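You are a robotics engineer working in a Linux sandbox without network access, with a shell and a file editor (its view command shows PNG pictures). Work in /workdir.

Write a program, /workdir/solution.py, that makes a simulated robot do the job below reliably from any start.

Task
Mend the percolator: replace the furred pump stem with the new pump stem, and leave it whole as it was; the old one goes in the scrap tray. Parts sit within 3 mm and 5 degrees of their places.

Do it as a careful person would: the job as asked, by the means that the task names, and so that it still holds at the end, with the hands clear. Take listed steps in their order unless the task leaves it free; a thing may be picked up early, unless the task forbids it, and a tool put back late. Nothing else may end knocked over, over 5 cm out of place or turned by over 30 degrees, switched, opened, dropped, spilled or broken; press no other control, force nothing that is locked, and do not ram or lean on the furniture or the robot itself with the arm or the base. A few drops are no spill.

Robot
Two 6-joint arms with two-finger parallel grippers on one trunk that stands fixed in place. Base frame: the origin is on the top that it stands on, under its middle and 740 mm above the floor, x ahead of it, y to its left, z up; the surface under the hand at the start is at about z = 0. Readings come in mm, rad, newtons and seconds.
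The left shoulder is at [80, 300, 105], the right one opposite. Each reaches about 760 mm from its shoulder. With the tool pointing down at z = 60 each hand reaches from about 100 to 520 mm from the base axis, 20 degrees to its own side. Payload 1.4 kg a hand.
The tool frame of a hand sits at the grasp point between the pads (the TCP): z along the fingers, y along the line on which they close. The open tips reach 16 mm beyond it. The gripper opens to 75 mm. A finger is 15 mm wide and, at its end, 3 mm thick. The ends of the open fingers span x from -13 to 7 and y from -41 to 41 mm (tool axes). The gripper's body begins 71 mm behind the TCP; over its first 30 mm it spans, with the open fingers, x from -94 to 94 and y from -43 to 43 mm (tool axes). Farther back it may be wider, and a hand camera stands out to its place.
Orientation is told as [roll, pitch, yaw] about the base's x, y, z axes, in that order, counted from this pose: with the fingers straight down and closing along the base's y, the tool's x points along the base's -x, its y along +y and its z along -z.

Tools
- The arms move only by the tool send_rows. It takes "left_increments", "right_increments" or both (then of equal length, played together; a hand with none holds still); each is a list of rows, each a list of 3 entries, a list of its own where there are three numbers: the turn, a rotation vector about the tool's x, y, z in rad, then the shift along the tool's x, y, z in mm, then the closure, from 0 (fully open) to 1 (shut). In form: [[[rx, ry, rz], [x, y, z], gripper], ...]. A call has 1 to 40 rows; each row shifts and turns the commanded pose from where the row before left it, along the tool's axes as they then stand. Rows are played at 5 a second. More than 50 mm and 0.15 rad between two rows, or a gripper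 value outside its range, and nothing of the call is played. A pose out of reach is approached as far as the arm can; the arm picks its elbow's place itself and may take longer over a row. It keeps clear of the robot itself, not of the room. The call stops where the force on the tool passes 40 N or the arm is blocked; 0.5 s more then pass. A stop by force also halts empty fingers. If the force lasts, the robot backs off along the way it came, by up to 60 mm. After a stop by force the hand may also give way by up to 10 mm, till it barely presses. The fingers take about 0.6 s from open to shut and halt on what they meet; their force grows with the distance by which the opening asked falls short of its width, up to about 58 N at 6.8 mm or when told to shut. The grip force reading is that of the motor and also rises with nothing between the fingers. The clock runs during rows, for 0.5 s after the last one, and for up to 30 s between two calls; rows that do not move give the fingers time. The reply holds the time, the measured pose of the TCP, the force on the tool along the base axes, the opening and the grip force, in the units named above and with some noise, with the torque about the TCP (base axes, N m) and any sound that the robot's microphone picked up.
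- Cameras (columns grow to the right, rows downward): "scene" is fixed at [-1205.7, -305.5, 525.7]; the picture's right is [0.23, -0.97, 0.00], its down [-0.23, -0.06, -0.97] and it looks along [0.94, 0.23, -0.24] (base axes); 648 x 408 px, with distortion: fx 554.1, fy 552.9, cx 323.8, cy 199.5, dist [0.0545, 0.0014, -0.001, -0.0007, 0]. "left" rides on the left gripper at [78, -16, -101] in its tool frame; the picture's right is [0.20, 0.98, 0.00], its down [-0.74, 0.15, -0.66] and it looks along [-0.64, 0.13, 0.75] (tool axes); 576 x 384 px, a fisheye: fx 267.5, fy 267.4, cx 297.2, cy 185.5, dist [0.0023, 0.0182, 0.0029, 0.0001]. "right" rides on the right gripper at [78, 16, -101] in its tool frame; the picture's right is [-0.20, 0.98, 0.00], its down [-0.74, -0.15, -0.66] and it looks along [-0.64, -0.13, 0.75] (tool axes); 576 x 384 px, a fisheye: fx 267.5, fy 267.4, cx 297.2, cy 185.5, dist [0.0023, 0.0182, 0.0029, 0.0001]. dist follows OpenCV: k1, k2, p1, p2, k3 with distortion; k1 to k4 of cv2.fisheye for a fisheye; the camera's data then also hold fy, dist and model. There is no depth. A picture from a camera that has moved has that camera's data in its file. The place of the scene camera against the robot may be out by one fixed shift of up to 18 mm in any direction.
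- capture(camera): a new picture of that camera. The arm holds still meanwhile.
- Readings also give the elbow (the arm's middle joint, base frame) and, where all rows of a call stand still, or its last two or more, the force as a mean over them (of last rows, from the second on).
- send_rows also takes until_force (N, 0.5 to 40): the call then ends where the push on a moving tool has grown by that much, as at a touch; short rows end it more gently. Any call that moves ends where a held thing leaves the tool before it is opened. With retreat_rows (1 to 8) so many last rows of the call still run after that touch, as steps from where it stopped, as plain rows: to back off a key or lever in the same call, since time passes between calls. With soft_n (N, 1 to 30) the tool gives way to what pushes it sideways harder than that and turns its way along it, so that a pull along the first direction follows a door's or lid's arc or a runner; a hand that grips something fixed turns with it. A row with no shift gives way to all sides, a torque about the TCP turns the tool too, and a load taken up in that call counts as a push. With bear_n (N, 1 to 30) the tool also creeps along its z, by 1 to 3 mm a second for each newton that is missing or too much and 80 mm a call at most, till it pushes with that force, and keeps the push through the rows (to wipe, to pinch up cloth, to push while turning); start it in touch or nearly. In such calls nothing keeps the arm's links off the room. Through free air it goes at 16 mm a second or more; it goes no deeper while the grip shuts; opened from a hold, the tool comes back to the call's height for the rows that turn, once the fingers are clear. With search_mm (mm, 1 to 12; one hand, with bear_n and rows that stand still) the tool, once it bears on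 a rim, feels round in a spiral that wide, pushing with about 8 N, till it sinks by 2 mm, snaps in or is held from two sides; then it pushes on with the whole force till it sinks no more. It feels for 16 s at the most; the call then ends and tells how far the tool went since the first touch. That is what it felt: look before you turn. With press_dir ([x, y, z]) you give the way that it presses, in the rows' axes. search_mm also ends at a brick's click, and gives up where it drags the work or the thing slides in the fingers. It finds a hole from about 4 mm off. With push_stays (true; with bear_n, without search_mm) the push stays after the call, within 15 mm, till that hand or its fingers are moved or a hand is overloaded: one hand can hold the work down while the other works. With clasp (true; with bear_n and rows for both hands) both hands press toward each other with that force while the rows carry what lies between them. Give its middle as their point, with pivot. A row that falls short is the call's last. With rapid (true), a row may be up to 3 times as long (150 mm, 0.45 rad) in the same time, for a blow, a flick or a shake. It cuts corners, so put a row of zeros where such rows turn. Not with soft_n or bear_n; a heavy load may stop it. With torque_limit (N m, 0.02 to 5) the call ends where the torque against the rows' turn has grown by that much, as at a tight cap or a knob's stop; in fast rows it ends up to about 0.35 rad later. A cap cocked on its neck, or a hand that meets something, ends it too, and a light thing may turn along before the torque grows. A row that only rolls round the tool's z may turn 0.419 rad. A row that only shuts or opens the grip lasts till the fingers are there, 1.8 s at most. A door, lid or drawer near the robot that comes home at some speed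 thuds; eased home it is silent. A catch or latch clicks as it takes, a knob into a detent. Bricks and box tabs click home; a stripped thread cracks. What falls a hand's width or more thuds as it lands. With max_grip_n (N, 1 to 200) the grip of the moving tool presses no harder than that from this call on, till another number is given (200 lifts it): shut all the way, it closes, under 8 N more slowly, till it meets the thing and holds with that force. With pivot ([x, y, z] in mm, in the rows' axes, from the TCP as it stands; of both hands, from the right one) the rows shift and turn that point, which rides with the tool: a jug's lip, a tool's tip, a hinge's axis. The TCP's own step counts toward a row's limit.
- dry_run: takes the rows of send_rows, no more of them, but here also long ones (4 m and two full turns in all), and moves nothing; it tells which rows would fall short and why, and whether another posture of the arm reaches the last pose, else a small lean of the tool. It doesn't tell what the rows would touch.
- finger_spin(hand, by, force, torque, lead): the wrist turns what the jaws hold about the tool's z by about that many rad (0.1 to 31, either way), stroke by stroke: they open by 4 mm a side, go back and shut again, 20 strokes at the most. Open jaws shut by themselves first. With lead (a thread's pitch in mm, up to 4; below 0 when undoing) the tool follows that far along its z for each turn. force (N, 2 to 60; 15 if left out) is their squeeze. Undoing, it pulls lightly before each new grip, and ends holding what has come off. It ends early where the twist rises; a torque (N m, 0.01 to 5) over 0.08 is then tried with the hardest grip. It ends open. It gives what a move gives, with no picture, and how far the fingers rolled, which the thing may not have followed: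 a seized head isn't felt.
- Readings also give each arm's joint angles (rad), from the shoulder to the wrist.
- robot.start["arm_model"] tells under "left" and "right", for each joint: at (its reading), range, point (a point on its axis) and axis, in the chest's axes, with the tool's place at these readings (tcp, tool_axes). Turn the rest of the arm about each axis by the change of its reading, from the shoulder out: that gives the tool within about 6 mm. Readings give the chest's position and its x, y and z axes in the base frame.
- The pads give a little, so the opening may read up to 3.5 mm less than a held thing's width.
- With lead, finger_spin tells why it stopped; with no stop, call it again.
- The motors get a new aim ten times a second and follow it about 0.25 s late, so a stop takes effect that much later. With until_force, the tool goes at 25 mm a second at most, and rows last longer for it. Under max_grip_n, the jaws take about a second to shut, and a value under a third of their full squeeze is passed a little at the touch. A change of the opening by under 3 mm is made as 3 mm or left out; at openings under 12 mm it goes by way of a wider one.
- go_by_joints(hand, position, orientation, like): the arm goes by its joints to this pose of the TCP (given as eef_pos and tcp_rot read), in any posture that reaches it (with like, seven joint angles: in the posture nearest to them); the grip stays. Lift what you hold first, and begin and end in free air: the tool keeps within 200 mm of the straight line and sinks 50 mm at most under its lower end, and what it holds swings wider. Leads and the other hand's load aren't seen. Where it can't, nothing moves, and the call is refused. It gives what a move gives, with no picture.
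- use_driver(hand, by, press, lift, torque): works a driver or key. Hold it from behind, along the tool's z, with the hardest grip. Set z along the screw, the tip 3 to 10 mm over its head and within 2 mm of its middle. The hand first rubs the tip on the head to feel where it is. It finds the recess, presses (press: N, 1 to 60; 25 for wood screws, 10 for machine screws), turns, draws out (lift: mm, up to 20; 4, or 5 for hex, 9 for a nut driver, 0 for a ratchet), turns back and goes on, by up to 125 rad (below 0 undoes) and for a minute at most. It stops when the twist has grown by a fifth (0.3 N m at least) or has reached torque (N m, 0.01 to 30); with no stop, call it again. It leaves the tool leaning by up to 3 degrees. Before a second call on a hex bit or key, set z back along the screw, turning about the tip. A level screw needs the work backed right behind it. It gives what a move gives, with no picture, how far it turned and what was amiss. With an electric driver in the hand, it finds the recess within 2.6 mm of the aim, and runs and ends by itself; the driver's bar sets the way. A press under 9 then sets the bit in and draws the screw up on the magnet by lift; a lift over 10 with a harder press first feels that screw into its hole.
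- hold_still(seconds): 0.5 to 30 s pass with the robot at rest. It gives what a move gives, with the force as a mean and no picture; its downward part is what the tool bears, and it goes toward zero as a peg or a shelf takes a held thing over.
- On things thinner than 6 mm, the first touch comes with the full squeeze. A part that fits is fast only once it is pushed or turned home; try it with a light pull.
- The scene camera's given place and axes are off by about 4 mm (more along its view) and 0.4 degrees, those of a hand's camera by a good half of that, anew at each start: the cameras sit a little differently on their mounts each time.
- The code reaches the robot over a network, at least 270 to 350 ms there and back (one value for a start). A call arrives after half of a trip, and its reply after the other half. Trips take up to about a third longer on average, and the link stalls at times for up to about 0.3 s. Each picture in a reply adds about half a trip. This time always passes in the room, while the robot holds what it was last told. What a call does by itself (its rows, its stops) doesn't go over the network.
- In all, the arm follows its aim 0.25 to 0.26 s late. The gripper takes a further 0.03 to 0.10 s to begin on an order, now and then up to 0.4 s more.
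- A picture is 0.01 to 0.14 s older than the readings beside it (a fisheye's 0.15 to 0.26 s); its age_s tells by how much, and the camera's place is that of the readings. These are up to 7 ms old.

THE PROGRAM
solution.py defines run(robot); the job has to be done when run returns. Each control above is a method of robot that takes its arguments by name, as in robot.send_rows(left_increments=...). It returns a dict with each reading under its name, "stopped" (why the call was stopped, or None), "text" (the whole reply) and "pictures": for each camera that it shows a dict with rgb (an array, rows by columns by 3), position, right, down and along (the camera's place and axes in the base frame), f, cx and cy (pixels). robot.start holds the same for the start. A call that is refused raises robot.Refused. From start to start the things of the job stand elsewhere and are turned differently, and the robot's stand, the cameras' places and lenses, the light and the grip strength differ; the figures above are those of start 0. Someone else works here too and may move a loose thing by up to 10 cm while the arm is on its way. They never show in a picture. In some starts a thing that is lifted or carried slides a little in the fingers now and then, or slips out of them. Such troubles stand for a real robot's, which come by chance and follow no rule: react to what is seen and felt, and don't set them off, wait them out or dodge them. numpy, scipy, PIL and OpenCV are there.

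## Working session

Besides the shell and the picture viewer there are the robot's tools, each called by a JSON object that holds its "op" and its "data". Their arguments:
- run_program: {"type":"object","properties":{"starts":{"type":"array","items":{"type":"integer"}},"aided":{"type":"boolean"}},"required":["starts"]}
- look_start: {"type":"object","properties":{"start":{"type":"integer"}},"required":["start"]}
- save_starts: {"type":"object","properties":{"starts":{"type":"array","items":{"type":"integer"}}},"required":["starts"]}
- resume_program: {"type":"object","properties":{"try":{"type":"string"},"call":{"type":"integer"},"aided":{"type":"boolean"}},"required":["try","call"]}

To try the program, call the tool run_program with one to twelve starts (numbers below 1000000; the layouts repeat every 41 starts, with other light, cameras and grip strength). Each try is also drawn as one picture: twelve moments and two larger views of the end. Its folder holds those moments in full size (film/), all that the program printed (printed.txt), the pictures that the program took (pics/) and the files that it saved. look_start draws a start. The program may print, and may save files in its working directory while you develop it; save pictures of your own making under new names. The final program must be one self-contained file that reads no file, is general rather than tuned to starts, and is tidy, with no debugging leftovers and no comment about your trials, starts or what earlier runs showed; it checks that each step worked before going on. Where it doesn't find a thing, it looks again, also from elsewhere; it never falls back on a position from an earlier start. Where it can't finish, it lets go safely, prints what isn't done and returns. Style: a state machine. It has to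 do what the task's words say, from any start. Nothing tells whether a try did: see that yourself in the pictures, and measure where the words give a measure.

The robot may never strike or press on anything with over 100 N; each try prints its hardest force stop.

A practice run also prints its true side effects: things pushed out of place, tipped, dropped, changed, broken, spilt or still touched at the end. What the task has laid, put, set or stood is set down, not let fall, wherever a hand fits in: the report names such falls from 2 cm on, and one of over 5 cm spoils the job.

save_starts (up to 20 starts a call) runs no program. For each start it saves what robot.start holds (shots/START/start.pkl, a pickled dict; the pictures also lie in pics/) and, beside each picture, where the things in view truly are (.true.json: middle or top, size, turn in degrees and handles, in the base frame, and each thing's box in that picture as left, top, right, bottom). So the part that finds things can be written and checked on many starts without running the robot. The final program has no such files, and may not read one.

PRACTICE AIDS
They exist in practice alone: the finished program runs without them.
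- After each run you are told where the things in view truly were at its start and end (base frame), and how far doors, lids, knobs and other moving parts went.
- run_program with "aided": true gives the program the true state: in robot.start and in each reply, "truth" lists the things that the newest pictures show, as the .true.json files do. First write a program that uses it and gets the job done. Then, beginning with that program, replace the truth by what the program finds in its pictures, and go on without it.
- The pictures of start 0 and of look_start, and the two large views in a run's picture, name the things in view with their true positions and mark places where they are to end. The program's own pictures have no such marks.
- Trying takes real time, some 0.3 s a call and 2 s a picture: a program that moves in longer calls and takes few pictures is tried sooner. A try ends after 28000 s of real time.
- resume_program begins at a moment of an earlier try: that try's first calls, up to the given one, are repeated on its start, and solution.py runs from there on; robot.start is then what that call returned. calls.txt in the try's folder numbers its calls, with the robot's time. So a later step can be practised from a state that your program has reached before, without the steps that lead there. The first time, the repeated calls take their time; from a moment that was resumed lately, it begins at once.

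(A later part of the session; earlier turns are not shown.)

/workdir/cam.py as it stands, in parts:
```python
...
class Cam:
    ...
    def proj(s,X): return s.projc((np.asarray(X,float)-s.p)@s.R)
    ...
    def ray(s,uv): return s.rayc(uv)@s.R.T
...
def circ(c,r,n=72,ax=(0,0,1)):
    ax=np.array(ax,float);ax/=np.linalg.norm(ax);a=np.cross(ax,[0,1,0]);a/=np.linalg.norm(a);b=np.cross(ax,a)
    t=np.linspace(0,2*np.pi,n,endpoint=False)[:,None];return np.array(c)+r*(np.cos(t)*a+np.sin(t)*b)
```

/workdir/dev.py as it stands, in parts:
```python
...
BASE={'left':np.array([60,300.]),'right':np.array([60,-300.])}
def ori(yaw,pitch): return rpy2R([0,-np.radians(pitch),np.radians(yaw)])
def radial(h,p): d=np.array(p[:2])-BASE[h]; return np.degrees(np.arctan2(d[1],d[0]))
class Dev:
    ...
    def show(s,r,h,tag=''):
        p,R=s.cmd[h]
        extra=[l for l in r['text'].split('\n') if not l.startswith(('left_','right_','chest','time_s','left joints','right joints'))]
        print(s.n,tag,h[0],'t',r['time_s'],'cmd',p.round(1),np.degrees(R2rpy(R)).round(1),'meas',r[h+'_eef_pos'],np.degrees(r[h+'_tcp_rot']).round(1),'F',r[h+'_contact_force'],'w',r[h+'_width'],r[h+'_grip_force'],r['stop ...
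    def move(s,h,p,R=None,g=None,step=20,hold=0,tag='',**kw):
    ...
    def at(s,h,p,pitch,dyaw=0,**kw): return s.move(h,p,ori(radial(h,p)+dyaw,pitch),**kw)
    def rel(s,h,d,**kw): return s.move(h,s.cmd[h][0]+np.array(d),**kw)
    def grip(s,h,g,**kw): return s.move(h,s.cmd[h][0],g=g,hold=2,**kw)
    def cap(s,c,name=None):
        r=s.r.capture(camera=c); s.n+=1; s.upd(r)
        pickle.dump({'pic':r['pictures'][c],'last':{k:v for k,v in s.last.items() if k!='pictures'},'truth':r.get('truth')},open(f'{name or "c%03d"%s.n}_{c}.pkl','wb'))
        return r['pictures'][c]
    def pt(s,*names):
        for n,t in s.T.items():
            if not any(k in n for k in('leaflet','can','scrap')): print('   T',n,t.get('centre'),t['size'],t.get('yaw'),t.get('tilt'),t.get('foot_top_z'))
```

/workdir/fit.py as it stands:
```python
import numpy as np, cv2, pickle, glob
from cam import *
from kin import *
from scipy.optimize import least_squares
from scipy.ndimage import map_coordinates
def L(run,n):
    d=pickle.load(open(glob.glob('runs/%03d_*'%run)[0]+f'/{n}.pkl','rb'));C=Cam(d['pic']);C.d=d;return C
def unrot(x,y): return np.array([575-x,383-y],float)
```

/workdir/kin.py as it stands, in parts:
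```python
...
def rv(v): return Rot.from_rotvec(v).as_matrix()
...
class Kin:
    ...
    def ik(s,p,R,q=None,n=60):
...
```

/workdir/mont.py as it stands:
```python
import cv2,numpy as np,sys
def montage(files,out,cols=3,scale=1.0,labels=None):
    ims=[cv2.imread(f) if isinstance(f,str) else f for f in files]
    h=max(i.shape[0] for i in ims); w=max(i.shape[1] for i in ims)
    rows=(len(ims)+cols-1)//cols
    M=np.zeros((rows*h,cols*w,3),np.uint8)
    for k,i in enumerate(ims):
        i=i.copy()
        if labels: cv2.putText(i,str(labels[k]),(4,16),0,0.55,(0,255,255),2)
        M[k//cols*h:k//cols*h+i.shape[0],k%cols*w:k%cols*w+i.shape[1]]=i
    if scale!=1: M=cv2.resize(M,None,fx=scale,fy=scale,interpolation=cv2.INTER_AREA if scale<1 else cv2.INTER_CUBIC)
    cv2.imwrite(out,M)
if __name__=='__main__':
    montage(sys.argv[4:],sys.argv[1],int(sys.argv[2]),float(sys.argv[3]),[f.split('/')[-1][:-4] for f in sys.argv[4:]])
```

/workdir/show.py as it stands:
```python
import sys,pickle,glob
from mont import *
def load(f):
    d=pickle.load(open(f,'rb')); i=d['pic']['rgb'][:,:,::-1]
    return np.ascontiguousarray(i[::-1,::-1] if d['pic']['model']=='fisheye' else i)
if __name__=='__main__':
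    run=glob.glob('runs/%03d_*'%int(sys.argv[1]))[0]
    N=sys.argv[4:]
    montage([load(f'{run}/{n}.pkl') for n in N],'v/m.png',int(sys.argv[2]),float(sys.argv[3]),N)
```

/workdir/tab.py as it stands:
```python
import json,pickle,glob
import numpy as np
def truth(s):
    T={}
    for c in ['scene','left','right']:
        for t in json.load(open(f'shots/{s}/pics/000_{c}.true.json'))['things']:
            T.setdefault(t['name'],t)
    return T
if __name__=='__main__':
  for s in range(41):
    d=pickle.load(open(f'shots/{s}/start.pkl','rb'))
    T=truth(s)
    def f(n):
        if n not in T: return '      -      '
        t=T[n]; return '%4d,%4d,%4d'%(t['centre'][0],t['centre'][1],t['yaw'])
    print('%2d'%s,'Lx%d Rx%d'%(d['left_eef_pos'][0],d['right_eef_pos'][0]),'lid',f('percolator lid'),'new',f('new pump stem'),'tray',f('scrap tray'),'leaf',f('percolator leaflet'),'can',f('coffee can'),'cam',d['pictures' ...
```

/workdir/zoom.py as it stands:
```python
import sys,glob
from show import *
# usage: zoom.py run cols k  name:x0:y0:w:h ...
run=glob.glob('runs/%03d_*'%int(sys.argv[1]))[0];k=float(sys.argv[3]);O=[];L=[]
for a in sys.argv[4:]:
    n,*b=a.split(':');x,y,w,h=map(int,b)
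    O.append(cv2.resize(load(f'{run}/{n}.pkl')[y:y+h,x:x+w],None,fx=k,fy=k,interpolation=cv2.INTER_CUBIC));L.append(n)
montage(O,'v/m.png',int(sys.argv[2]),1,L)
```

```bash
cd /workdir; cat >> fit.py <<'E'
def prep(C,sig=0.8):
    if not hasattr(C,'g'):
        im=cv2.GaussianBlur(np.sqrt(C.rgb.astype(np.float32)+4)*16,(0,0),sig)
        C.im=im;C.g=True
def sample(im,uv):
    sh=uv.shape[:-1];u=uv.reshape(1,-1,2).astype(np.float32)
    n=u.shape[1];k=(n+999)//1000;pad=np.zeros((1,k*1000,2),np.float32);pad[:,:n]=u
    o=cv2.remap(im,pad.reshape(k,1000,2),None,cv2.INTER_LINEAR,borderMode=cv2.BORDER_REPLICATE)
    return o.reshape(k*1000,-1)[:n].reshape(*sh,-1)
def axis_of(x): 
    a=np.array([x[3],x[4],1.]);return a/np.linalg.norm(a)
def rings_uv(C,x,rings,n=90):
    a=axis_of(x);U=[];N=[]
    for (r,h,*o) in rings:
        P=circ(x[:3]+h*a,r,n,a);u=C.proj(P);t=np.roll(u,-1,0)-np.roll(u,1,0);t/=np.linalg.norm(t,axis=1)[:,None]
        nn=np.stack([t[:,1],-t[:,0]],1);nn*=np.sign(np.sum(nn*(u-u.mean(0))));U.append(u);N.append(nn)
    return np.concatenate(U),np.concatenate(N)
def fit_rings(C,x,rings,ws=(16,10,6,4,2.5,2),n=90,tiltw=1):
    prep(C);x=np.array(x,float)
    pol=np.repeat([r[2] if len(r)>2 else 0 for r in rings],n)
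    for w in ws:
        u,nn=rings_uv(C,x,rings,n);s=np.arange(-w-1,w+1.01,0.5)
        pr=sample(C.im,u[:,None]+s[None,:,None]*nn[:,None]);d=pr[:,2:]-pr[:,:-2];s=s[1:-1]
        m=np.where(pol[:,None]==0,np.linalg.norm(d,axis=2),np.maximum(0,d.sum(2)/1.73*pol[:,None]))
        k=np.clip((m*np.exp(-0.5*(s/w)**2)).argmax(1),1,len(s)-2);i=np.arange(len(k))
        a,b,c=m[i,k-1],m[i,k],m[i,k+1];off=s[k]+0.5*np.clip(0.5*(a-c)/np.minimum(a-2*b+c,-1e-6),-1,1)
        e=u+off[:,None]*nn;ok=(b>3)&(u[:,0]>2)&(u[:,0]<573)&(u[:,1]>2)&(u[:,1]<381);wt=np.minimum(b/10,1)*ok
        f=lambda x:np.r_[wt*np.sum((rings_uv(C,x,rings,n)[0]-e)*nn,1),tiltw*x[3:5]]
        x=least_squares(f,x,loss='cauchy',f_scale=max(w/6,0.3),x_scale=[1,1,1,.02,.02],max_nfev=15).x
    r=np.sum((rings_uv(C,x,rings,n)[0]-e)*nn,1)
    return x,(ok&(abs(r)<0.8)).reshape(len(rings),-1).mean(1)
def draw(C,x,rings,k=3,half=130,extra=None):
    im=cv2.resize(C.rgb[:,:,::-1],None,fx=k,fy=k,interpolation=cv2.INTER_CUBIC)
    u,_=rings_uv(C,x,rings,60)
    for p in u: cv2.circle(im,tuple((((p+.5)*k-.5)*16).astype(int)),14,(0,0,255),-1,cv2.LINE_AA,4)
    c=((u.max(0)+u.min(0))/2*k).astype(int);h=int(half*k)
    im=cv2.copyMakeBorder(im,h,h,h,h,0)[c[1]:c[1]+2*h,c[0]:c[0]+2*h]
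    return np.ascontiguousarray(im[::-1,::-1])
E
python3 -c "
from fit import *
from mont import *
O=[]
for n,uv in [('a7_left',(295.3,71.6)),('a8_left',(292.4,92.5)),('a9_left',(283.6,139.6)),('b7_right',(342.4,163.7)),('b8_right',(331.1,157))]:
    C=L(8,n);p=C.p+C.ray(uv)*np.linalg.norm(C.p-[284,65,141])
    x,q=fit_rings(C,np.r_[p,0,0],[(44,-25,-1),(49.5,-16,1)])
    print(n,x.round(3),q, np.degrees(x[3:]).round(1))
    O.append(draw(C,x,[(44,-25),(49.5,-16),(53.5,-17),(10.5,-11),(3.5,0)],2.6,110))
montage(O,'v/m.png',3)
"

```

```text
a7_left [ 2.84884e+02  5.95060e+01  1.45961e+02 -2.70000e-02  2.10000e-02] [0.33333333 0.76666667] [-1.6  1.2]
a8_left [ 2.83064e+02  6.02250e+01  1.43856e+02 -2.60000e-02  2.60000e-02] [0.5        0.82222222] [-1.5  1.5]
a9_left [ 2.83766e+02  6.05590e+01  1.48052e+02 -4.40000e-02  4.00000e-02] [0.77777778 0.53333333] [-2.5  2.3]
b7_right [ 2.76195e+02  7.86530e+01  1.50494e+02 -1.90000e-02 -8.70000e-02] [0.81111111 0.71111111] [-1.1 -5. ]
b8_right [ 2.76570e+02  7.89810e+01  1.54217e+02 -2.60000e-02 -8.40000e-02] [0.88888889 0.33333333] [-1.5 -4.8]
```

View /workdir/v/m.png

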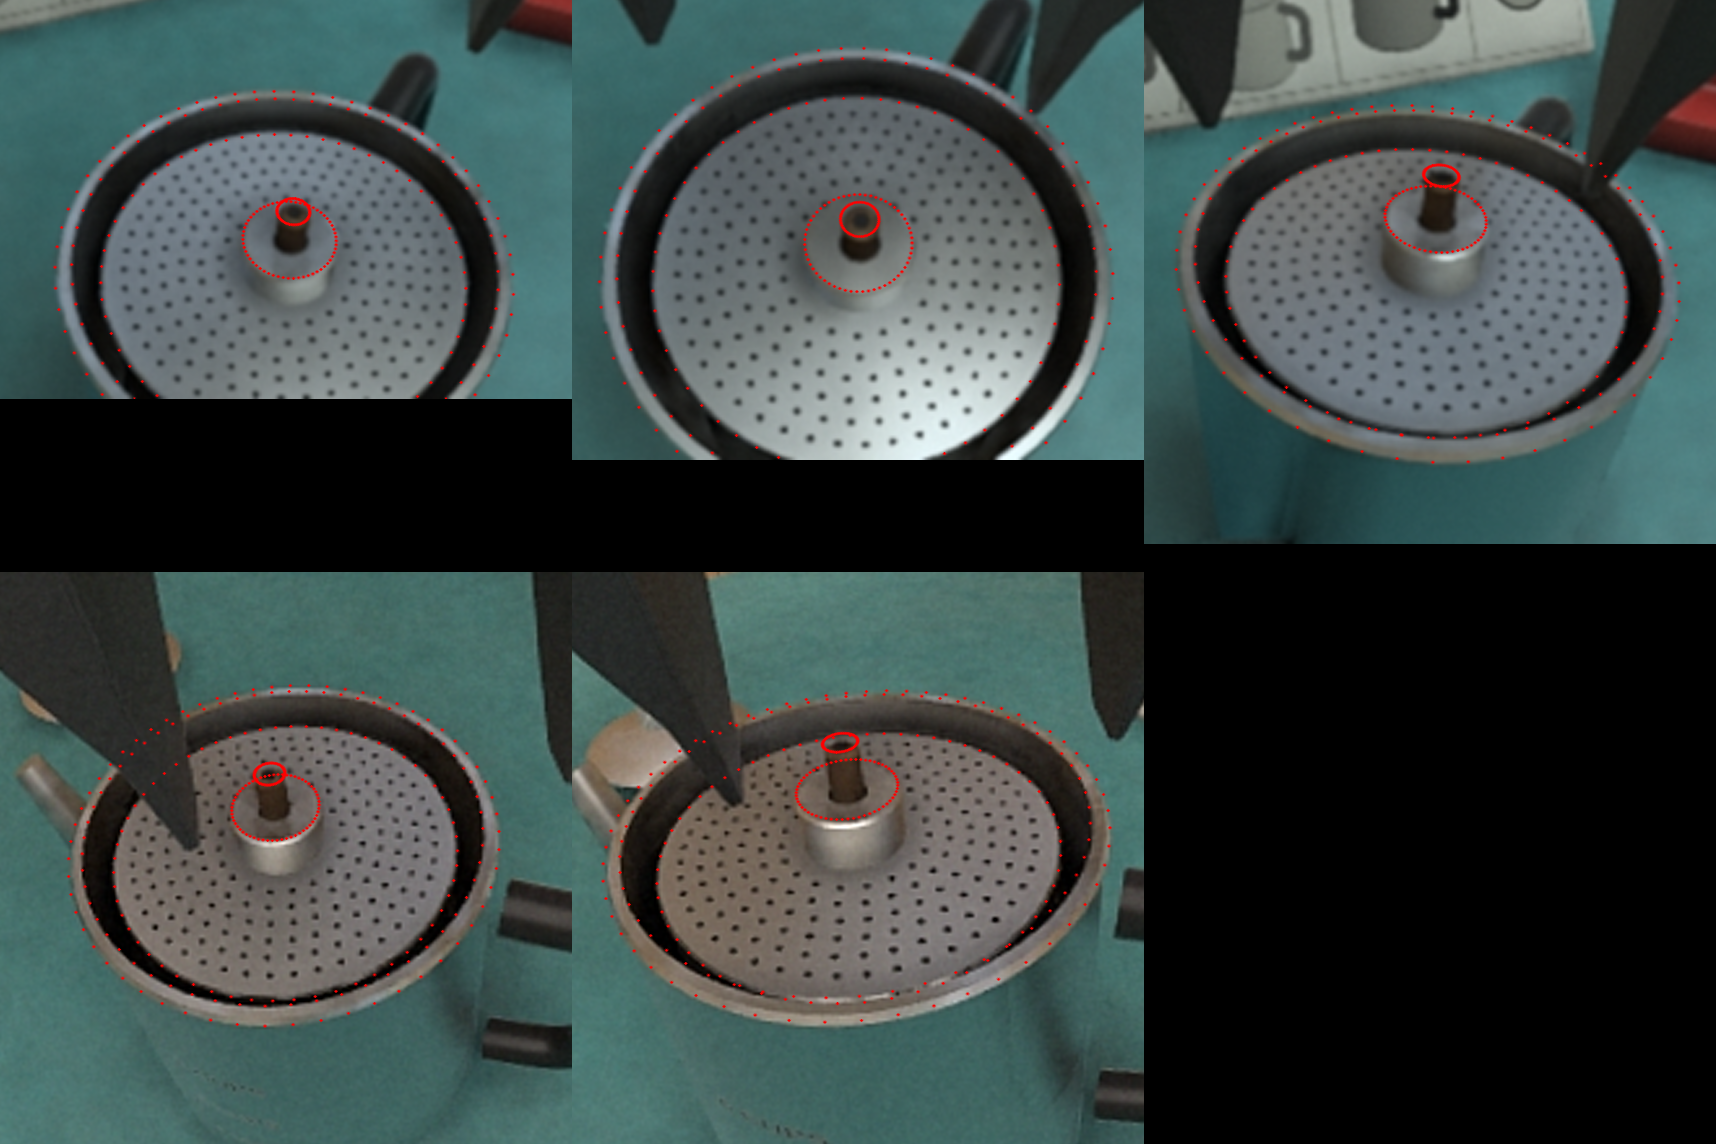

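```bash
cd /workdir; cat > solution.py <<'E'
import sys; sys.path.insert(0,'/workdir')
from dev import *
from fit import *
def run(robot):
    D=Dev(robot); h='left'; r='right'
    Z=np.array([0,0,1.])
    c=np.array([284,60.5,0.])
    u=np.r_[c[:2]-BASE[h],0];u/=np.linalg.norm(u)
    R=ori(radial(h,c),27)
    def tip(p,**k): return D.move(h,p-R@[0,0,12],R,**k)
    tip(c+150*Z,g=0.45)
    C=Cam(D.cap(h,'d0'))
    x,q=fit_rings(C,np.r_[c+146*Z,-.03,.03],[(44,-25,-1),(49.5,-16,1)]);print(x,q)
    c=np.r_[x[:2],0]
    tip(c+133*Z,step=5);D.cap(h,'d1')
    D.grip(h,1,max_grip_n=20);D.cap(h,'d2')
    D.rel(h,[0,0,20],step=3);D.cap(h,'d3');D.pt()
    D.rel(h,[0,0,60]);D.cap(h,'d4');D.cap(r,'d4')
    q=np.array([370,220,0.])
    D.at(h,q+200*Z,27);D.at(h,q+45*Z,27)
    D.rel(h,[0,0,-30],step=3,until_force=5); D.cap(h,'d5');D.pt()
    D.grip(h,0.3)
    D.rel(h,[0,0,30]); D.cap(h,'d6')
    D.rel(h,[0,0,150],g=0)
    D.at(h,c+30*u+165*Z,8); D.cap(h,'d7')
    D.at(h,c+165*Z,25); D.cap(h,'d8'); D.pt()
E
```

```text
(no output)
```

{"op": "resume_program", "data": {"try": "runs/008_start2", "call": 38, "aided": true}}

```text
start 2: the program ran to its end; ended at 98 s after 23 calls; force stops 0; side effects: none; picture: runs/009_start2/film.png
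truly, at the start (base frame, mm): percolator pot middle [288.0, 59.0, 63.0], turned -61.0 degrees; new pump stem middle [74.0, -111.0, 69.0], turned 42.0 degrees; percolator lid middle [285.0, 65.0, 143.0], turned -61.0 degrees; perc scrap top [367.0, -269.0, 4.0], turned 36.0 degrees; scrap tray middle [367.0, -269.0, 14.0], turned 36.0 degrees; percolator leaflet middle [620.0, -65.0, 133.0], turned -97.0 degrees; coffee can middle [720.0, -500.0, 70.0], turned -100.0 degrees
truly, at the end (base frame, mm): percolator pot middle [287.0, 60.0, 63.0], turned -63.0 degrees; new pump stem middle [74.0, -111.0, 69.0], turned 42.0 degrees; grounds basket middle [285.0, 64.0, 95.0], turned -67.0 degrees; spreader plate middle [376.0, 220.0, 8.0], turned -37.0 degrees; percolator lid middle [334.0, 339.0, 24.0], turned -7.0 degrees; furred pump stem middle [284.0, 65.0, 73.0], turned -63.0 degrees; perc scrap top [367.0, -269.0, 4.0], turned 36.0 degrees; scrap tray middle [367.0, -269.0, 14.0], turned 36.0 degrees; percolator leaflet middle [620.0, -65.0, 133.0], turned -97.0 degrees

9  l t 77.5 cmd [279.8  62.5 223.7] [  0.  -27.  -46.9] meas [278.7, 59.9, 221.4] [ -0.1 -27.4 -47.5] F [0.0, 0.3, -0.3] w 19.8 16.4 
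12  l t 81.3 cmd [370. 220. 200.] [  0.  -27.  -14.5] meas [370.9, 221.0, 198.4] [ -0.1 -27.2 -14.9] F [0.0, 0.0, -1.4] w 19.8 15.9 
13  l t 83.8 cmd [370. 220.  45.] [  0.  -27.  -14.5] meas [370.0, 220.2, 41.8] [ -0.1 -27.2 -14.8] F [-0.8, 0.3, -0.3] w 19.8 15.9 
14  l t 86.2 cmd [370. 220.  15.] [  0.  -27.  -14.5] meas [371.1, 218.7, 25.7] [ -0.2 -27.2 -14.8] F [-1.5, 0.7, 0.7] w 19.8 16.4 stopped in row 8 (left hand): the force on the tool changed by as much as was asked; the commanded pose now lies on the row's line, as far along as the tool got stopped in row 8 (left hand): the force on the tool changed by as much as was asked; the commanded pose now lies on the row's line, as far along as the tool got
   T percolator pot [287.0, 60.0, 63.0] [199.0, 116.0, 125.0] -63.0 0 [0.0, 125.0]
   T new pump stem [74.0, -111.0, 69.0] [60.0, 60.0, 137.0] 42.0 0 [0.0, 137.0]
   T grounds basket [285.0, 64.0, 95.0] [87.0, 87.0, 40.0] -67.0 0 [75.0, 115.0]
   T spreader plate [375.0, 220.0, 8.0] [88.0, 88.0, 15.0] -37.0 0 [0.0, 15.0]
   T percolator lid [334.0, 339.0, 24.0] [108.0, 108.0, 47.0] -7.0 0 [0.0, 47.0]
   T furred pump stem [284.0, 65.0, 73.0] [60.0, 60.0, 137.0] -63.0 0 [4.0, 141.0]
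16  l t 88.4 cmd [371.1 218.7  25.7] [ -0.2 -27.2 -14.8] meas [371.6, 218.6, 25.6] [ -0.2 -27.2 -14.9] F [-0.5, 0.9, 0.1] w 52.8 0.0 
17  l t 89.6 cmd [371.1 218.7  55.7] [ -0.2 -27.2 -14.8] meas [371.7, 217.9, 54.5] [ -0.3 -27.2 -14.9] F [-0.6, -0.5, 0.3] w 52.8 0.1 
19  l t 92.6 cmd [371.1 218.7 205.7] [ -0.2 -27.2 -14.8] meas [372.1, 218.8, 204.6] [ -0.3 -27.3 -14.9] F [-0.9, 0.5, 0.2] w 74.8 0.1 
20  l t 95.4 cmd [304.   36.6 165. ] [  0.   -8.  -47.2] meas [304.8, 37.0, 166.2] [ -0.1  -8.3 -47.1] F [-0.1, 0.9, 0.2] w 74.8 0.0 
22  l t 97.4 cmd [283.5  58.5 165. ] [  0.  -25.  -47.2] meas [284.8, 58.9, 166.0] [  0.  -25.1 -46.9] F [0.3, -1.4, 1.2] w 74.8 0.0 
   T percolator pot [287.0, 60.0, 63.0] [199.0, 116.0, 125.0] -63.0 0 [0.0, 125.0]
   T new pump stem [74.0, -111.0, 69.0] [60.0, 60.0, 137.0] 42.0 0 [0.0, 137.0]
   T grounds basket [285.0, 64.0, 95.0] [87.0, 87.0, 40.0] -67.0 0 [75.0, 115.0]
   T spreader plate [376.0, 220.0, 8.0] [88.0, 88.0, 15.0] -37.0 0 [0.0, 15.0]
   T percolator lid [334.0, 339.0, 24.0] [108.0, 108.0, 47.0] -7.0 0 [0.0, 47.0]
   T furred pump stem [284.0, 65.0, 73.0] [60.0, 60.0, 137.0] -63.0 0 [4.0, 141.0]
```

```bash
cd /workdir; head -8 runs/009_start2/printed.txt | cut -c1-200; python3 zoom.py 9 3 2.4 d1_left:160:120:250:204 d2_left:160:120:250:204 d4_left:150:160:250:224 d6_left:160:160:250:204 d7_left:160:180:250:204 d8_left:160:180:250:204
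```

```text
1  l t 67.2 cmd [280.3  64.5 160.7] [  0.  -27.  -46.9] meas [279.0, 64.3, 160.1] [  0.1 -27.2 -47.2] F [1.8, -1.0, 1.3] w 54.9 0.0 
[ 2.83529632e+02  5.84865877e+01  1.49278123e+02 -4.99938664e-02
  4.17186615e-02] [0.58888889 0.61111111]
3  l t 69.4 cmd [279.8  62.5 143.7] [  0.  -27.  -46.9] meas [279.9, 62.6, 143.6] [  0.1 -27.2 -47.3] F [0.3, -0.3, -0.3] w 40.9 0.0 
5  l t 72.8 cmd [279.8  62.5 143.7] [  0.  -27.  -46.9] meas [280.2, 62.1, 143.2] [  0.  -27.4 -47.2] F [0.0, 0.5, -0.5] w 19.8 16.3 
7  l t 75.5 cmd [279.8  62.5 163.7] [  0.  -27.  -46.9] meas [280.7, 62.5, 164.2] [ -0.1 -27.3 -47.1] F [0.3, -0.7, 0.3] w 19.8 15.2 
   T percolator pot [287.0, 60.0, 63.0] [199.0, 116.0, 125.0] -63.0 0 [0.0, 125.0]
   T new pump stem [74.0, -111.0, 69.0] [60.0, 60.0, 137.0] 42.0 0 [0.0, 137.0]
```

View /workdir/v/m.png

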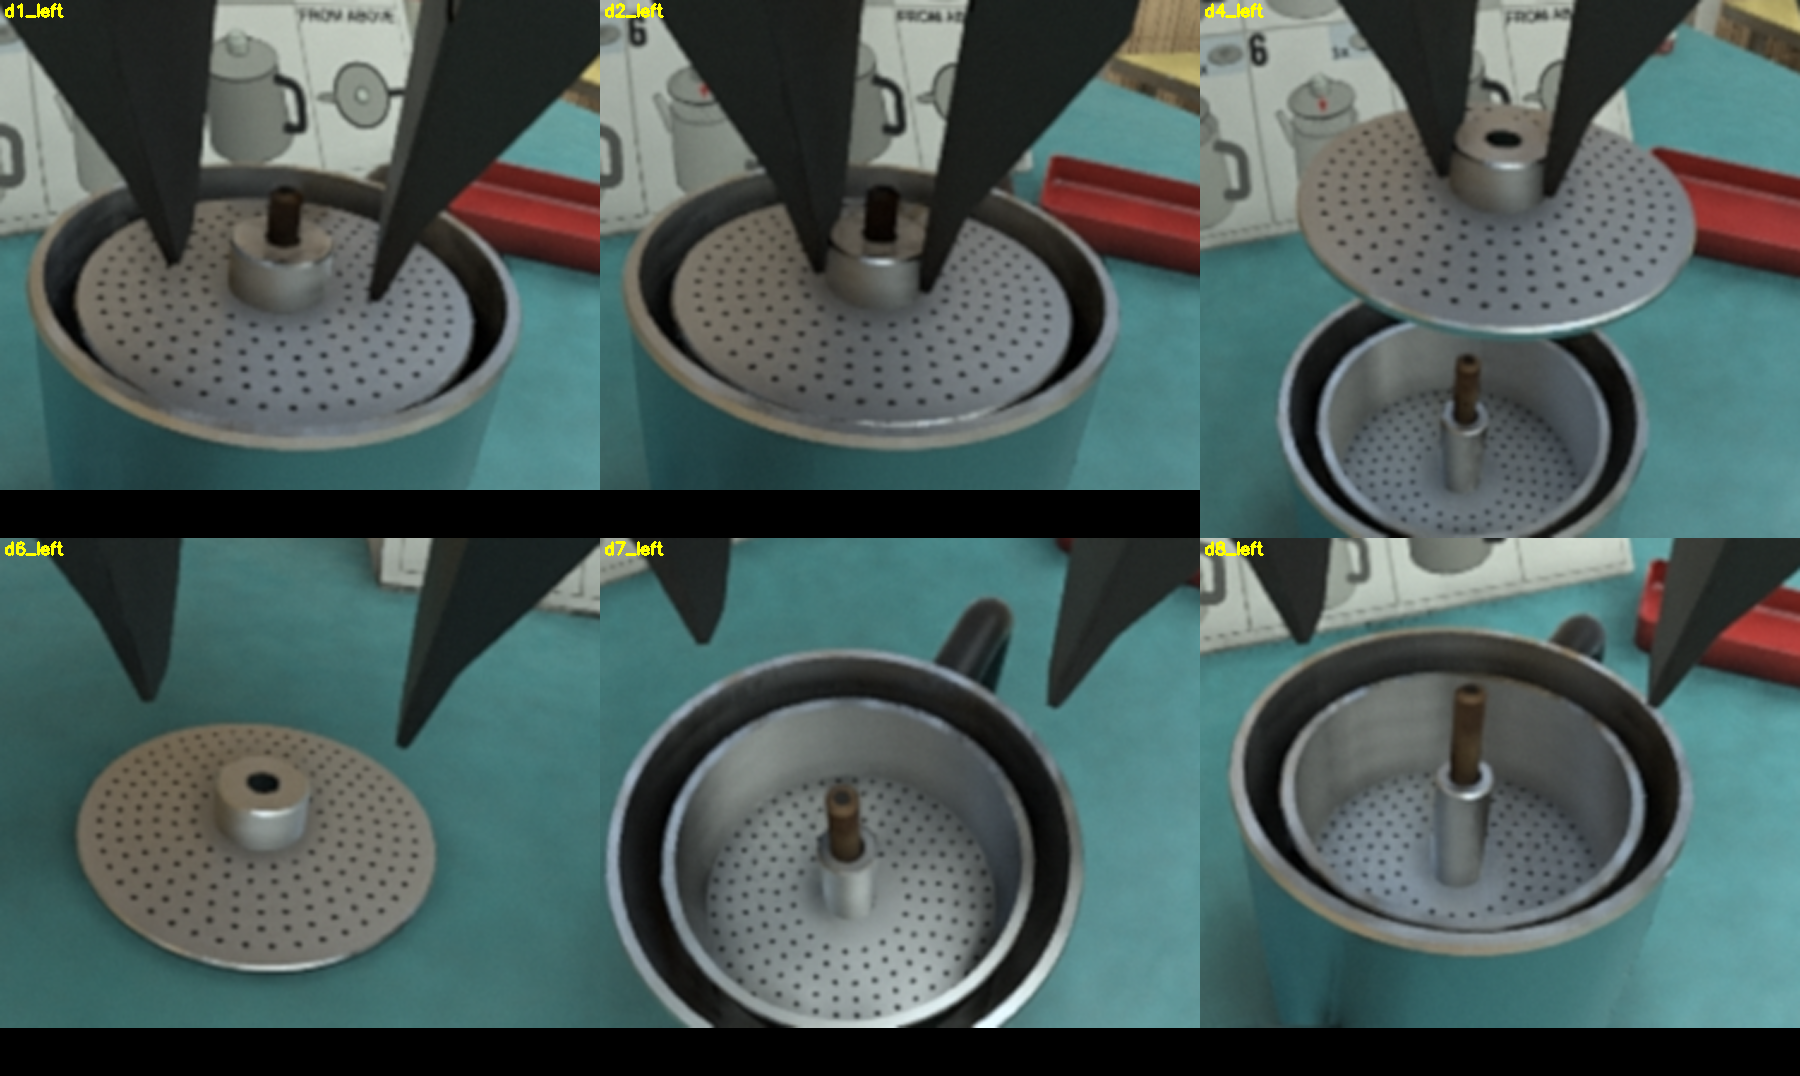

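```bash
cd /workdir; cat > solution.py <<'E'
import sys; sys.path.insert(0,'/workdir')
from dev import *
from fit import *
def run(robot):
    D=Dev(robot); h='left'; r='right'
    Z=np.array([0,0,1.])
    c=np.array([283.5,58.5,0.])
    u=np.r_[c[:2]-BASE[h],0];u/=np.linalg.norm(u)
    R=ori(radial(h,c),30)
    def tip(p,**k): return D.move(h,p-R@[0,0,8],R,**k)
    tip(c+134*Z,g=0.6,step=5)
    D.cap(h,'e0')
    D.grip(h,1,max_grip_n=30);D.cap(h,'e1')
    D.rel(h,[0,0,10],step=3);D.pt()
    D.rel(h,[0,0,130],step=8);D.cap(h,'e2');D.cap(r,'e2');D.pt()
    q=np.array([220,220,0.])
    D.at(h,q+280*Z,30);D.at(h,q+155*Z,30);D.cap(h,'e3');D.pt()
    D.rel(h,[0,0,-30],step=3,until_force=5); D.cap(h,'e4');D.pt()
    D.grip(h,0.3)
    D.rel(h,[0,0,40]); D.cap(h,'e5');D.pt()
    D.at(h,[300,330,200],30)
    D.at(r,[240,-20,200],30)
    D.at(r,[170,20,200],30)
    D.at(r,[160,40,130],55);D.cap(r,'e6')
    D.at(r,[170,70,90],55);D.cap(r,'e7')
    D.pt()
E
```

```text
(no output)
```

{"op": "resume_program", "data": {"try": "runs/009_start2", "call": 61, "aided": true}}

```text
start 2: the program ran to its end; ended at 132 s after 23 calls; force stops 0; side effects: none; picture: runs/010_start2/film.png
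truly, at the start (base frame, mm): percolator pot middle [288.0, 59.0, 63.0], turned -61.0 degrees; new pump stem middle [74.0, -111.0, 69.0], turned 42.0 degrees; percolator lid middle [285.0, 65.0, 143.0], turned -61.0 degrees; perc scrap top [367.0, -269.0, 4.0], turned 36.0 degrees; scrap tray middle [367.0, -269.0, 14.0], turned 36.0 degrees; percolator leaflet middle [620.0, -65.0, 133.0], turned -97.0 degrees; coffee can middle [720.0, -500.0, 70.0], turned -100.0 degrees
truly, at the end (base frame, mm): percolator pot middle [280.0, 84.0, 63.0], turned -62.0 degrees; new pump stem middle [74.0, -111.0, 69.0], turned 42.0 degrees; basket spring middle [225.0, 221.0, 63.0], turned -46.0 degrees; grounds basket middle [225.0, 221.0, 91.0], turned -46.0 degrees; spreader plate middle [376.0, 220.0, 8.0], turned -37.0 degrees; percolator lid middle [334.0, 339.0, 24.0], turned -7.0 degrees; furred pump stem middle [224.0, 220.0, 69.0], turned -42.0 degrees; perc scrap top [367.0, -269.0, 4.0], turned 36.0 degrees; scrap tray middle [367.0, -269.0, 14.0], turned 36.0 degrees; percolator leaflet middle [620.0, -65.0, 133.0], turned -97.0 degrees
along as the tool got
   T percolator pot [278.0, 82.0, 63.0] [199.0, 116.0, 125.0] -61.0 0 [0.0, 125.0]
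   T new pump stem [74.0, -111.0, 69.0] [60.0, 60.0, 137.0] 42.0 0 [0.0, 137.0]
   T grounds basket [226.0, 221.0, 91.0] [87.0, 87.0, 40.0] -46.0 1 [70.0, 112.0]
   T spreader plate [376.0, 220.0, 8.0] [88.0, 88.0, 15.0] -37.0 0 [0.0, 15.0]
   T percolator lid [334.0, 339.0, 24.0] [108.0, 108.0, 47.0] -7.0 0 [0.0, 47.0]
   T furred pump stem [225.0, 220.0, 69.0] [60.0, 60.0, 137.0] -42.0 1 [0.0, 138.0]
14  l t 120.5 cmd [222.3 218.9 135.3] [  0.  -30.5 -26.5] meas [221.6, 218.8, 135.9] [  0.1 -30.4 -26.5] F [0.1, -0.2, 0.1] w 52.8 0.0 
15  l t 121.8 cmd [222.3 218.9 175.3] [  0.  -30.5 -26.5] meas [221.2, 220.1, 175.1] [  0.1 -30.4 -26.6] F [-1.0, -0.8, 0.0] w 52.8 0.1 
   T percolator pot [278.0, 82.0, 63.0] [199.0, 116.0, 125.0] -61.0 0 [0.0, 125.0]
   T new pump stem [74.0, -111.0, 69.0] [60.0, 60.0, 137.0] 42.0 0 [0.0, 137.0]
   T grounds basket [225.0, 221.0, 91.0] [87.0, 87.0, 40.0] -46.0 0 [71.0, 111.0]
   T spreader plate [376.0, 220.0, 8.0] [88.0, 88.0, 15.0] -37.0 0 [0.0, 15.0]
   T percolator lid [334.0, 339.0, 24.0] [108.0, 108.0, 47.0] -7.0 0 [0.0, 47.0]
   T furred pump stem [224.0, 220.0, 69.0] [60.0, 60.0, 137.0] -42.0 0 [0.0, 137.0]
17  l t 124.5 cmd [300. 330. 200.] [  0.  -30.    7.1] meas [298.8, 329.5, 199.8] [  0.1 -29.5   6.7] F [-0.5, 0.0, -1.8] w 52.8 0.1 
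18  r t 126.1 cmd [240. -20. 200.] [ -0.  -30.   57.3] meas [239.3, -20.5, 198.9] [  0.  -29.9  57.1] F [0.6, 1.1, 1.0] w 74.8 0.0 
19  r t 127.9 cmd [170.  20. 200.] [  0. -30.  71.] meas [170.7, 20.2, 198.3] [  0.  -30.   70.9] F [-0.1, 0.9, 0.5] w 74.8 0.0 
20  r t 129.6 cmd [160.  40. 130.] [ -0.  -55.   73.6] meas [161.4, 40.1, 129.5] [ -0.4 -54.9  73.6] F [-0.6, 0.9, 1.1] w 74.8 0.1 
22  r t 131.5 cmd [170.  70.  90.] [  0.  -55.   73.4] meas [171.1, 71.5, 89.2] [ -0.2 -55.1  73.7] F [-0.4, 0.1, 0.2] w 74.8 0.1 
   T percolator pot [280.0, 84.0, 63.0] [199.0, 116.0, 125.0] -62.0 0 [0.0, 125.0]
   T new pump stem [74.0, -111.0, 69.0] [60.0, 60.0, 137.0] 42.0 0 [0.0, 137.0]
   T grounds basket [225.0, 221.0, 91.0] [87.0, 87.0, 40.0] -46.0 0 [71.0, 111.0]
   T spreader plate [376.0, 220.0, 8.0] [88.0, 88.0, 15.0] -37.0 0 [0.0, 15.0]
   T percolator lid [334.0, 339.0, 24.0] [108.0, 108.0, 47.0] -7.0 0 [0.0, 47.0]
   T furred pump stem [224.0, 220.0, 69.0] [60.0, 60.0, 137.0] -42.0 0 [0.0, 137.0]
   T basket spring [225.0, 221.0, 63.0] [14.0, 14.0, 16.0] -46.0 0 [55.0, 71.0]
```

```bash
cd /workdir; grep -v -E "new pump|lid|spreader" runs/010_start2/printed.txt | head -22 | cut -c1-200; python3 zoom.py 10 3 1.6 e1_left:110:90:375:294 e2_left:110:90:375:294 e2_right:100:60:375:294 e5_left:110:90:375:294 e6_right:110:90:375:294 e7_right:110:90:375:294
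```

```text
1  l t 99.8 cmd [280.8  61.4 140.9] [ -0.  -30.  -47.2] meas [280.4, 61.8, 140.0] [ -0.1 -30.1 -47.3] F [0.8, -0.1, 0.7] w 53.8 0.0 
3  l t 103.1 cmd [280.8  61.4 140.9] [ -0.  -30.  -47.2] meas [280.8, 61.7, 140.3] [ -0.1 -30.  -47.4] F [0.2, -0.4, -0.3] w 5.8 32.4 
5  l t 105.3 cmd [280.8  61.4 150.9] [ -0.  -30.  -47.2] meas [279.8, 61.2, 151.1] [ -0.1 -30.  -47.5] F [0.4, 1.3, -0.9] w 5.8 32.6 
   T percolator pot [287.0, 60.0, 63.0] [199.0, 116.0, 125.0] -63.0 0 [0.0, 125.0]
   T grounds basket [285.0, 66.0, 105.0] [87.0, 87.0, 40.0] -67.0 0 [85.0, 126.0]
   T furred pump stem [284.0, 65.0, 83.0] [60.0, 60.0, 137.0] -63.0 0 [15.0, 152.0]
6  l t 109.0 cmd [280.8  61.4 280.9] [ -0.  -30.  -47.2] meas [278.3, 61.3, 248.5] [ -0.2 -30.  -47.5] F [-0.8, 0.3, -1.3] w 5.8 32.4  left hand out of reach, approached as far as the arm can: row 14 
   T percolator pot [287.0, 60.0, 63.0] [199.0, 116.0, 125.0] -63.0 0 [0.0, 125.0]
   T grounds basket [282.0, 64.0, 203.0] [87.0, 87.0, 40.0] -67.0 0 [183.0, 223.0]
   T furred pump stem [281.0, 63.0, 181.0] [60.0, 60.0, 137.0] -63.0 0 [112.0, 250.0]
9  l t 112.7 cmd [220. 220. 280.] [ -0.  -30.  -26.6] meas [220.2, 219.4, 280.1] [  0.1 -29.7 -26.5] F [-0.2, -1.0, -1.1] w 5.8 32.5 
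10  l t 114.9 cmd [220. 220. 155.] [ -0.  -30.  -26.6] meas [222.0, 219.5, 156.1] [  0.1 -29.8 -26.5] F [0.5, 0.7, 0.3] w 5.8 32.8 
   T percolator pot [278.0, 82.0, 63.0] [199.0, 116.0, 125.0] -61.0 0 [0.0, 125.0]
   T grounds basket [225.0, 222.0, 111.0] [87.0, 87.0, 40.0] -46.0 0 [91.0, 132.0]
   T furred pump stem [225.0, 221.0, 89.0] [60.0, 60.0, 137.0] -42.0 0 [20.0, 158.0]
12  l t 118.0 cmd [220. 220. 125.] [ -0.  -30.  -26.6] meas [222.3, 218.9, 135.3] [  0.  -30.5 -26.5] F [-0.8, -0.2, 0.2] w 5.8 32.3 stopped in row 9 (left hand): the force on the tool changed by as m
   T percolator pot [278.0, 82.0, 63.0] [199.0, 116.0, 125.0] -61.0 0 [0.0, 125.0]
   T grounds basket [226.0, 221.0, 91.0] [87.0, 87.0, 40.0] -46.0 1 [70.0, 112.0]
   T furred pump stem [225.0, 220.0, 69.0] [60.0, 60.0, 137.0] -42.0 1 [0.0, 138.0]
14  l t 120.5 cmd [222.3 218.9 135.3] [  0.  -30.5 -26.5] meas [221.6, 218.8, 135.9] [  0.1 -30.4 -26.5] F [0.1, -0.2, 0.1] w 52.8 0.0 
15  l t 121.8 cmd [222.3 218.9 175.3] [  0.  -30.5 -26.5] meas [221.2, 220.1, 175.1] [  0.1 -30.4 -26.6] F [-1.0, -0.8, 0.0] w 52.8 0.1 
   T percolator pot [278.0, 82.0, 63.0] [199.0, 116.0, 125.0] -61.0 0 [0.0, 125.0]
```

View /workdir/v/m.png

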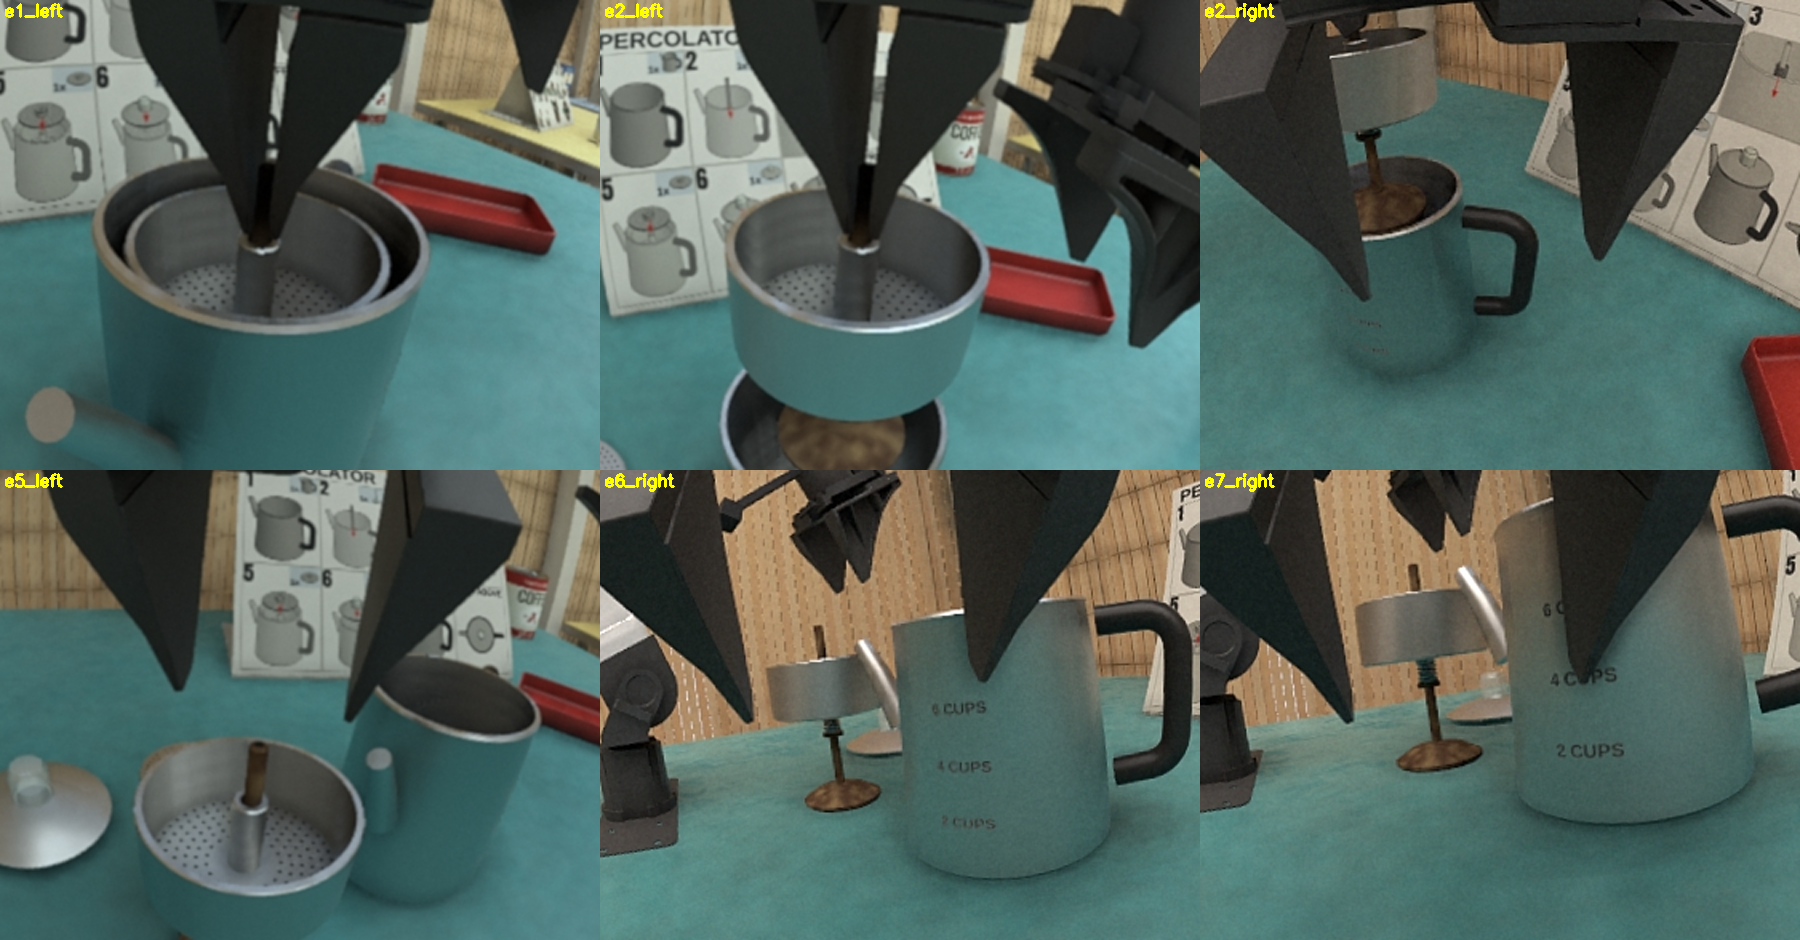

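```bash
cd /workdir
cat > solution.py <<'E'
import sys; sys.path.insert(0,'/workdir')
from dev import *
def run(robot):
    D=Dev(robot)
    pickle.dump(robot.start,open('start.pkl','wb'))
    for h,s in (('left',1),('right',-1)):
        K=Kin(robot.start['arm_model'][h],np.array([0,0,105.]))
        D.at(h,[330,300*s,230],25)
        # azimuth, radius, z, pitch, roll about tool z, side lean
        P=[(0,270,230,25,0,0),(15,270,230,25,0,0),(30,270,230,25,0,0),(45,270,230,25,0,0),(45,200,230,20,0,0),(45,200,280,35,0,0),(45,330,290,40,0,0),(45,400,230,35,0,0),(45,400,230,50,0,0),
           (30,330,230,25,30,0),(30,330,230,25,-30,0),(30,330,230,30,0,20),(30,330,230,30,0,-20),(30,270,230,25,0,0),(30,270,205,15,0,0),(10,270,205,15,35,0),(10,200,200,15,-20,0),(0,260,120,10,30,0),(0,260,60,25,20,0),(0,260,60,40,20,0),(0,270,230,25,0,0)]
        for k,(az,r,z,pi,ro,le) in enumerate(P):
            a=-s*np.radians(az);p=np.r_[BASE[h]+r*np.array([np.cos(a),np.sin(a)]),z]
            R=ori(np.degrees(a),pi)@rv([np.radians(le),0,0])@rv([0,0,s*np.radians(ro)])
            q,e=K.ik(p,R)
            if e>1e-3: print('skip',k);continue
            D.move(h,p,R,step=30);D.cap(h,'k%02d'%k)
        D.at(h,[250,400*s,230],25)
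E
```

```text
(no output)
```

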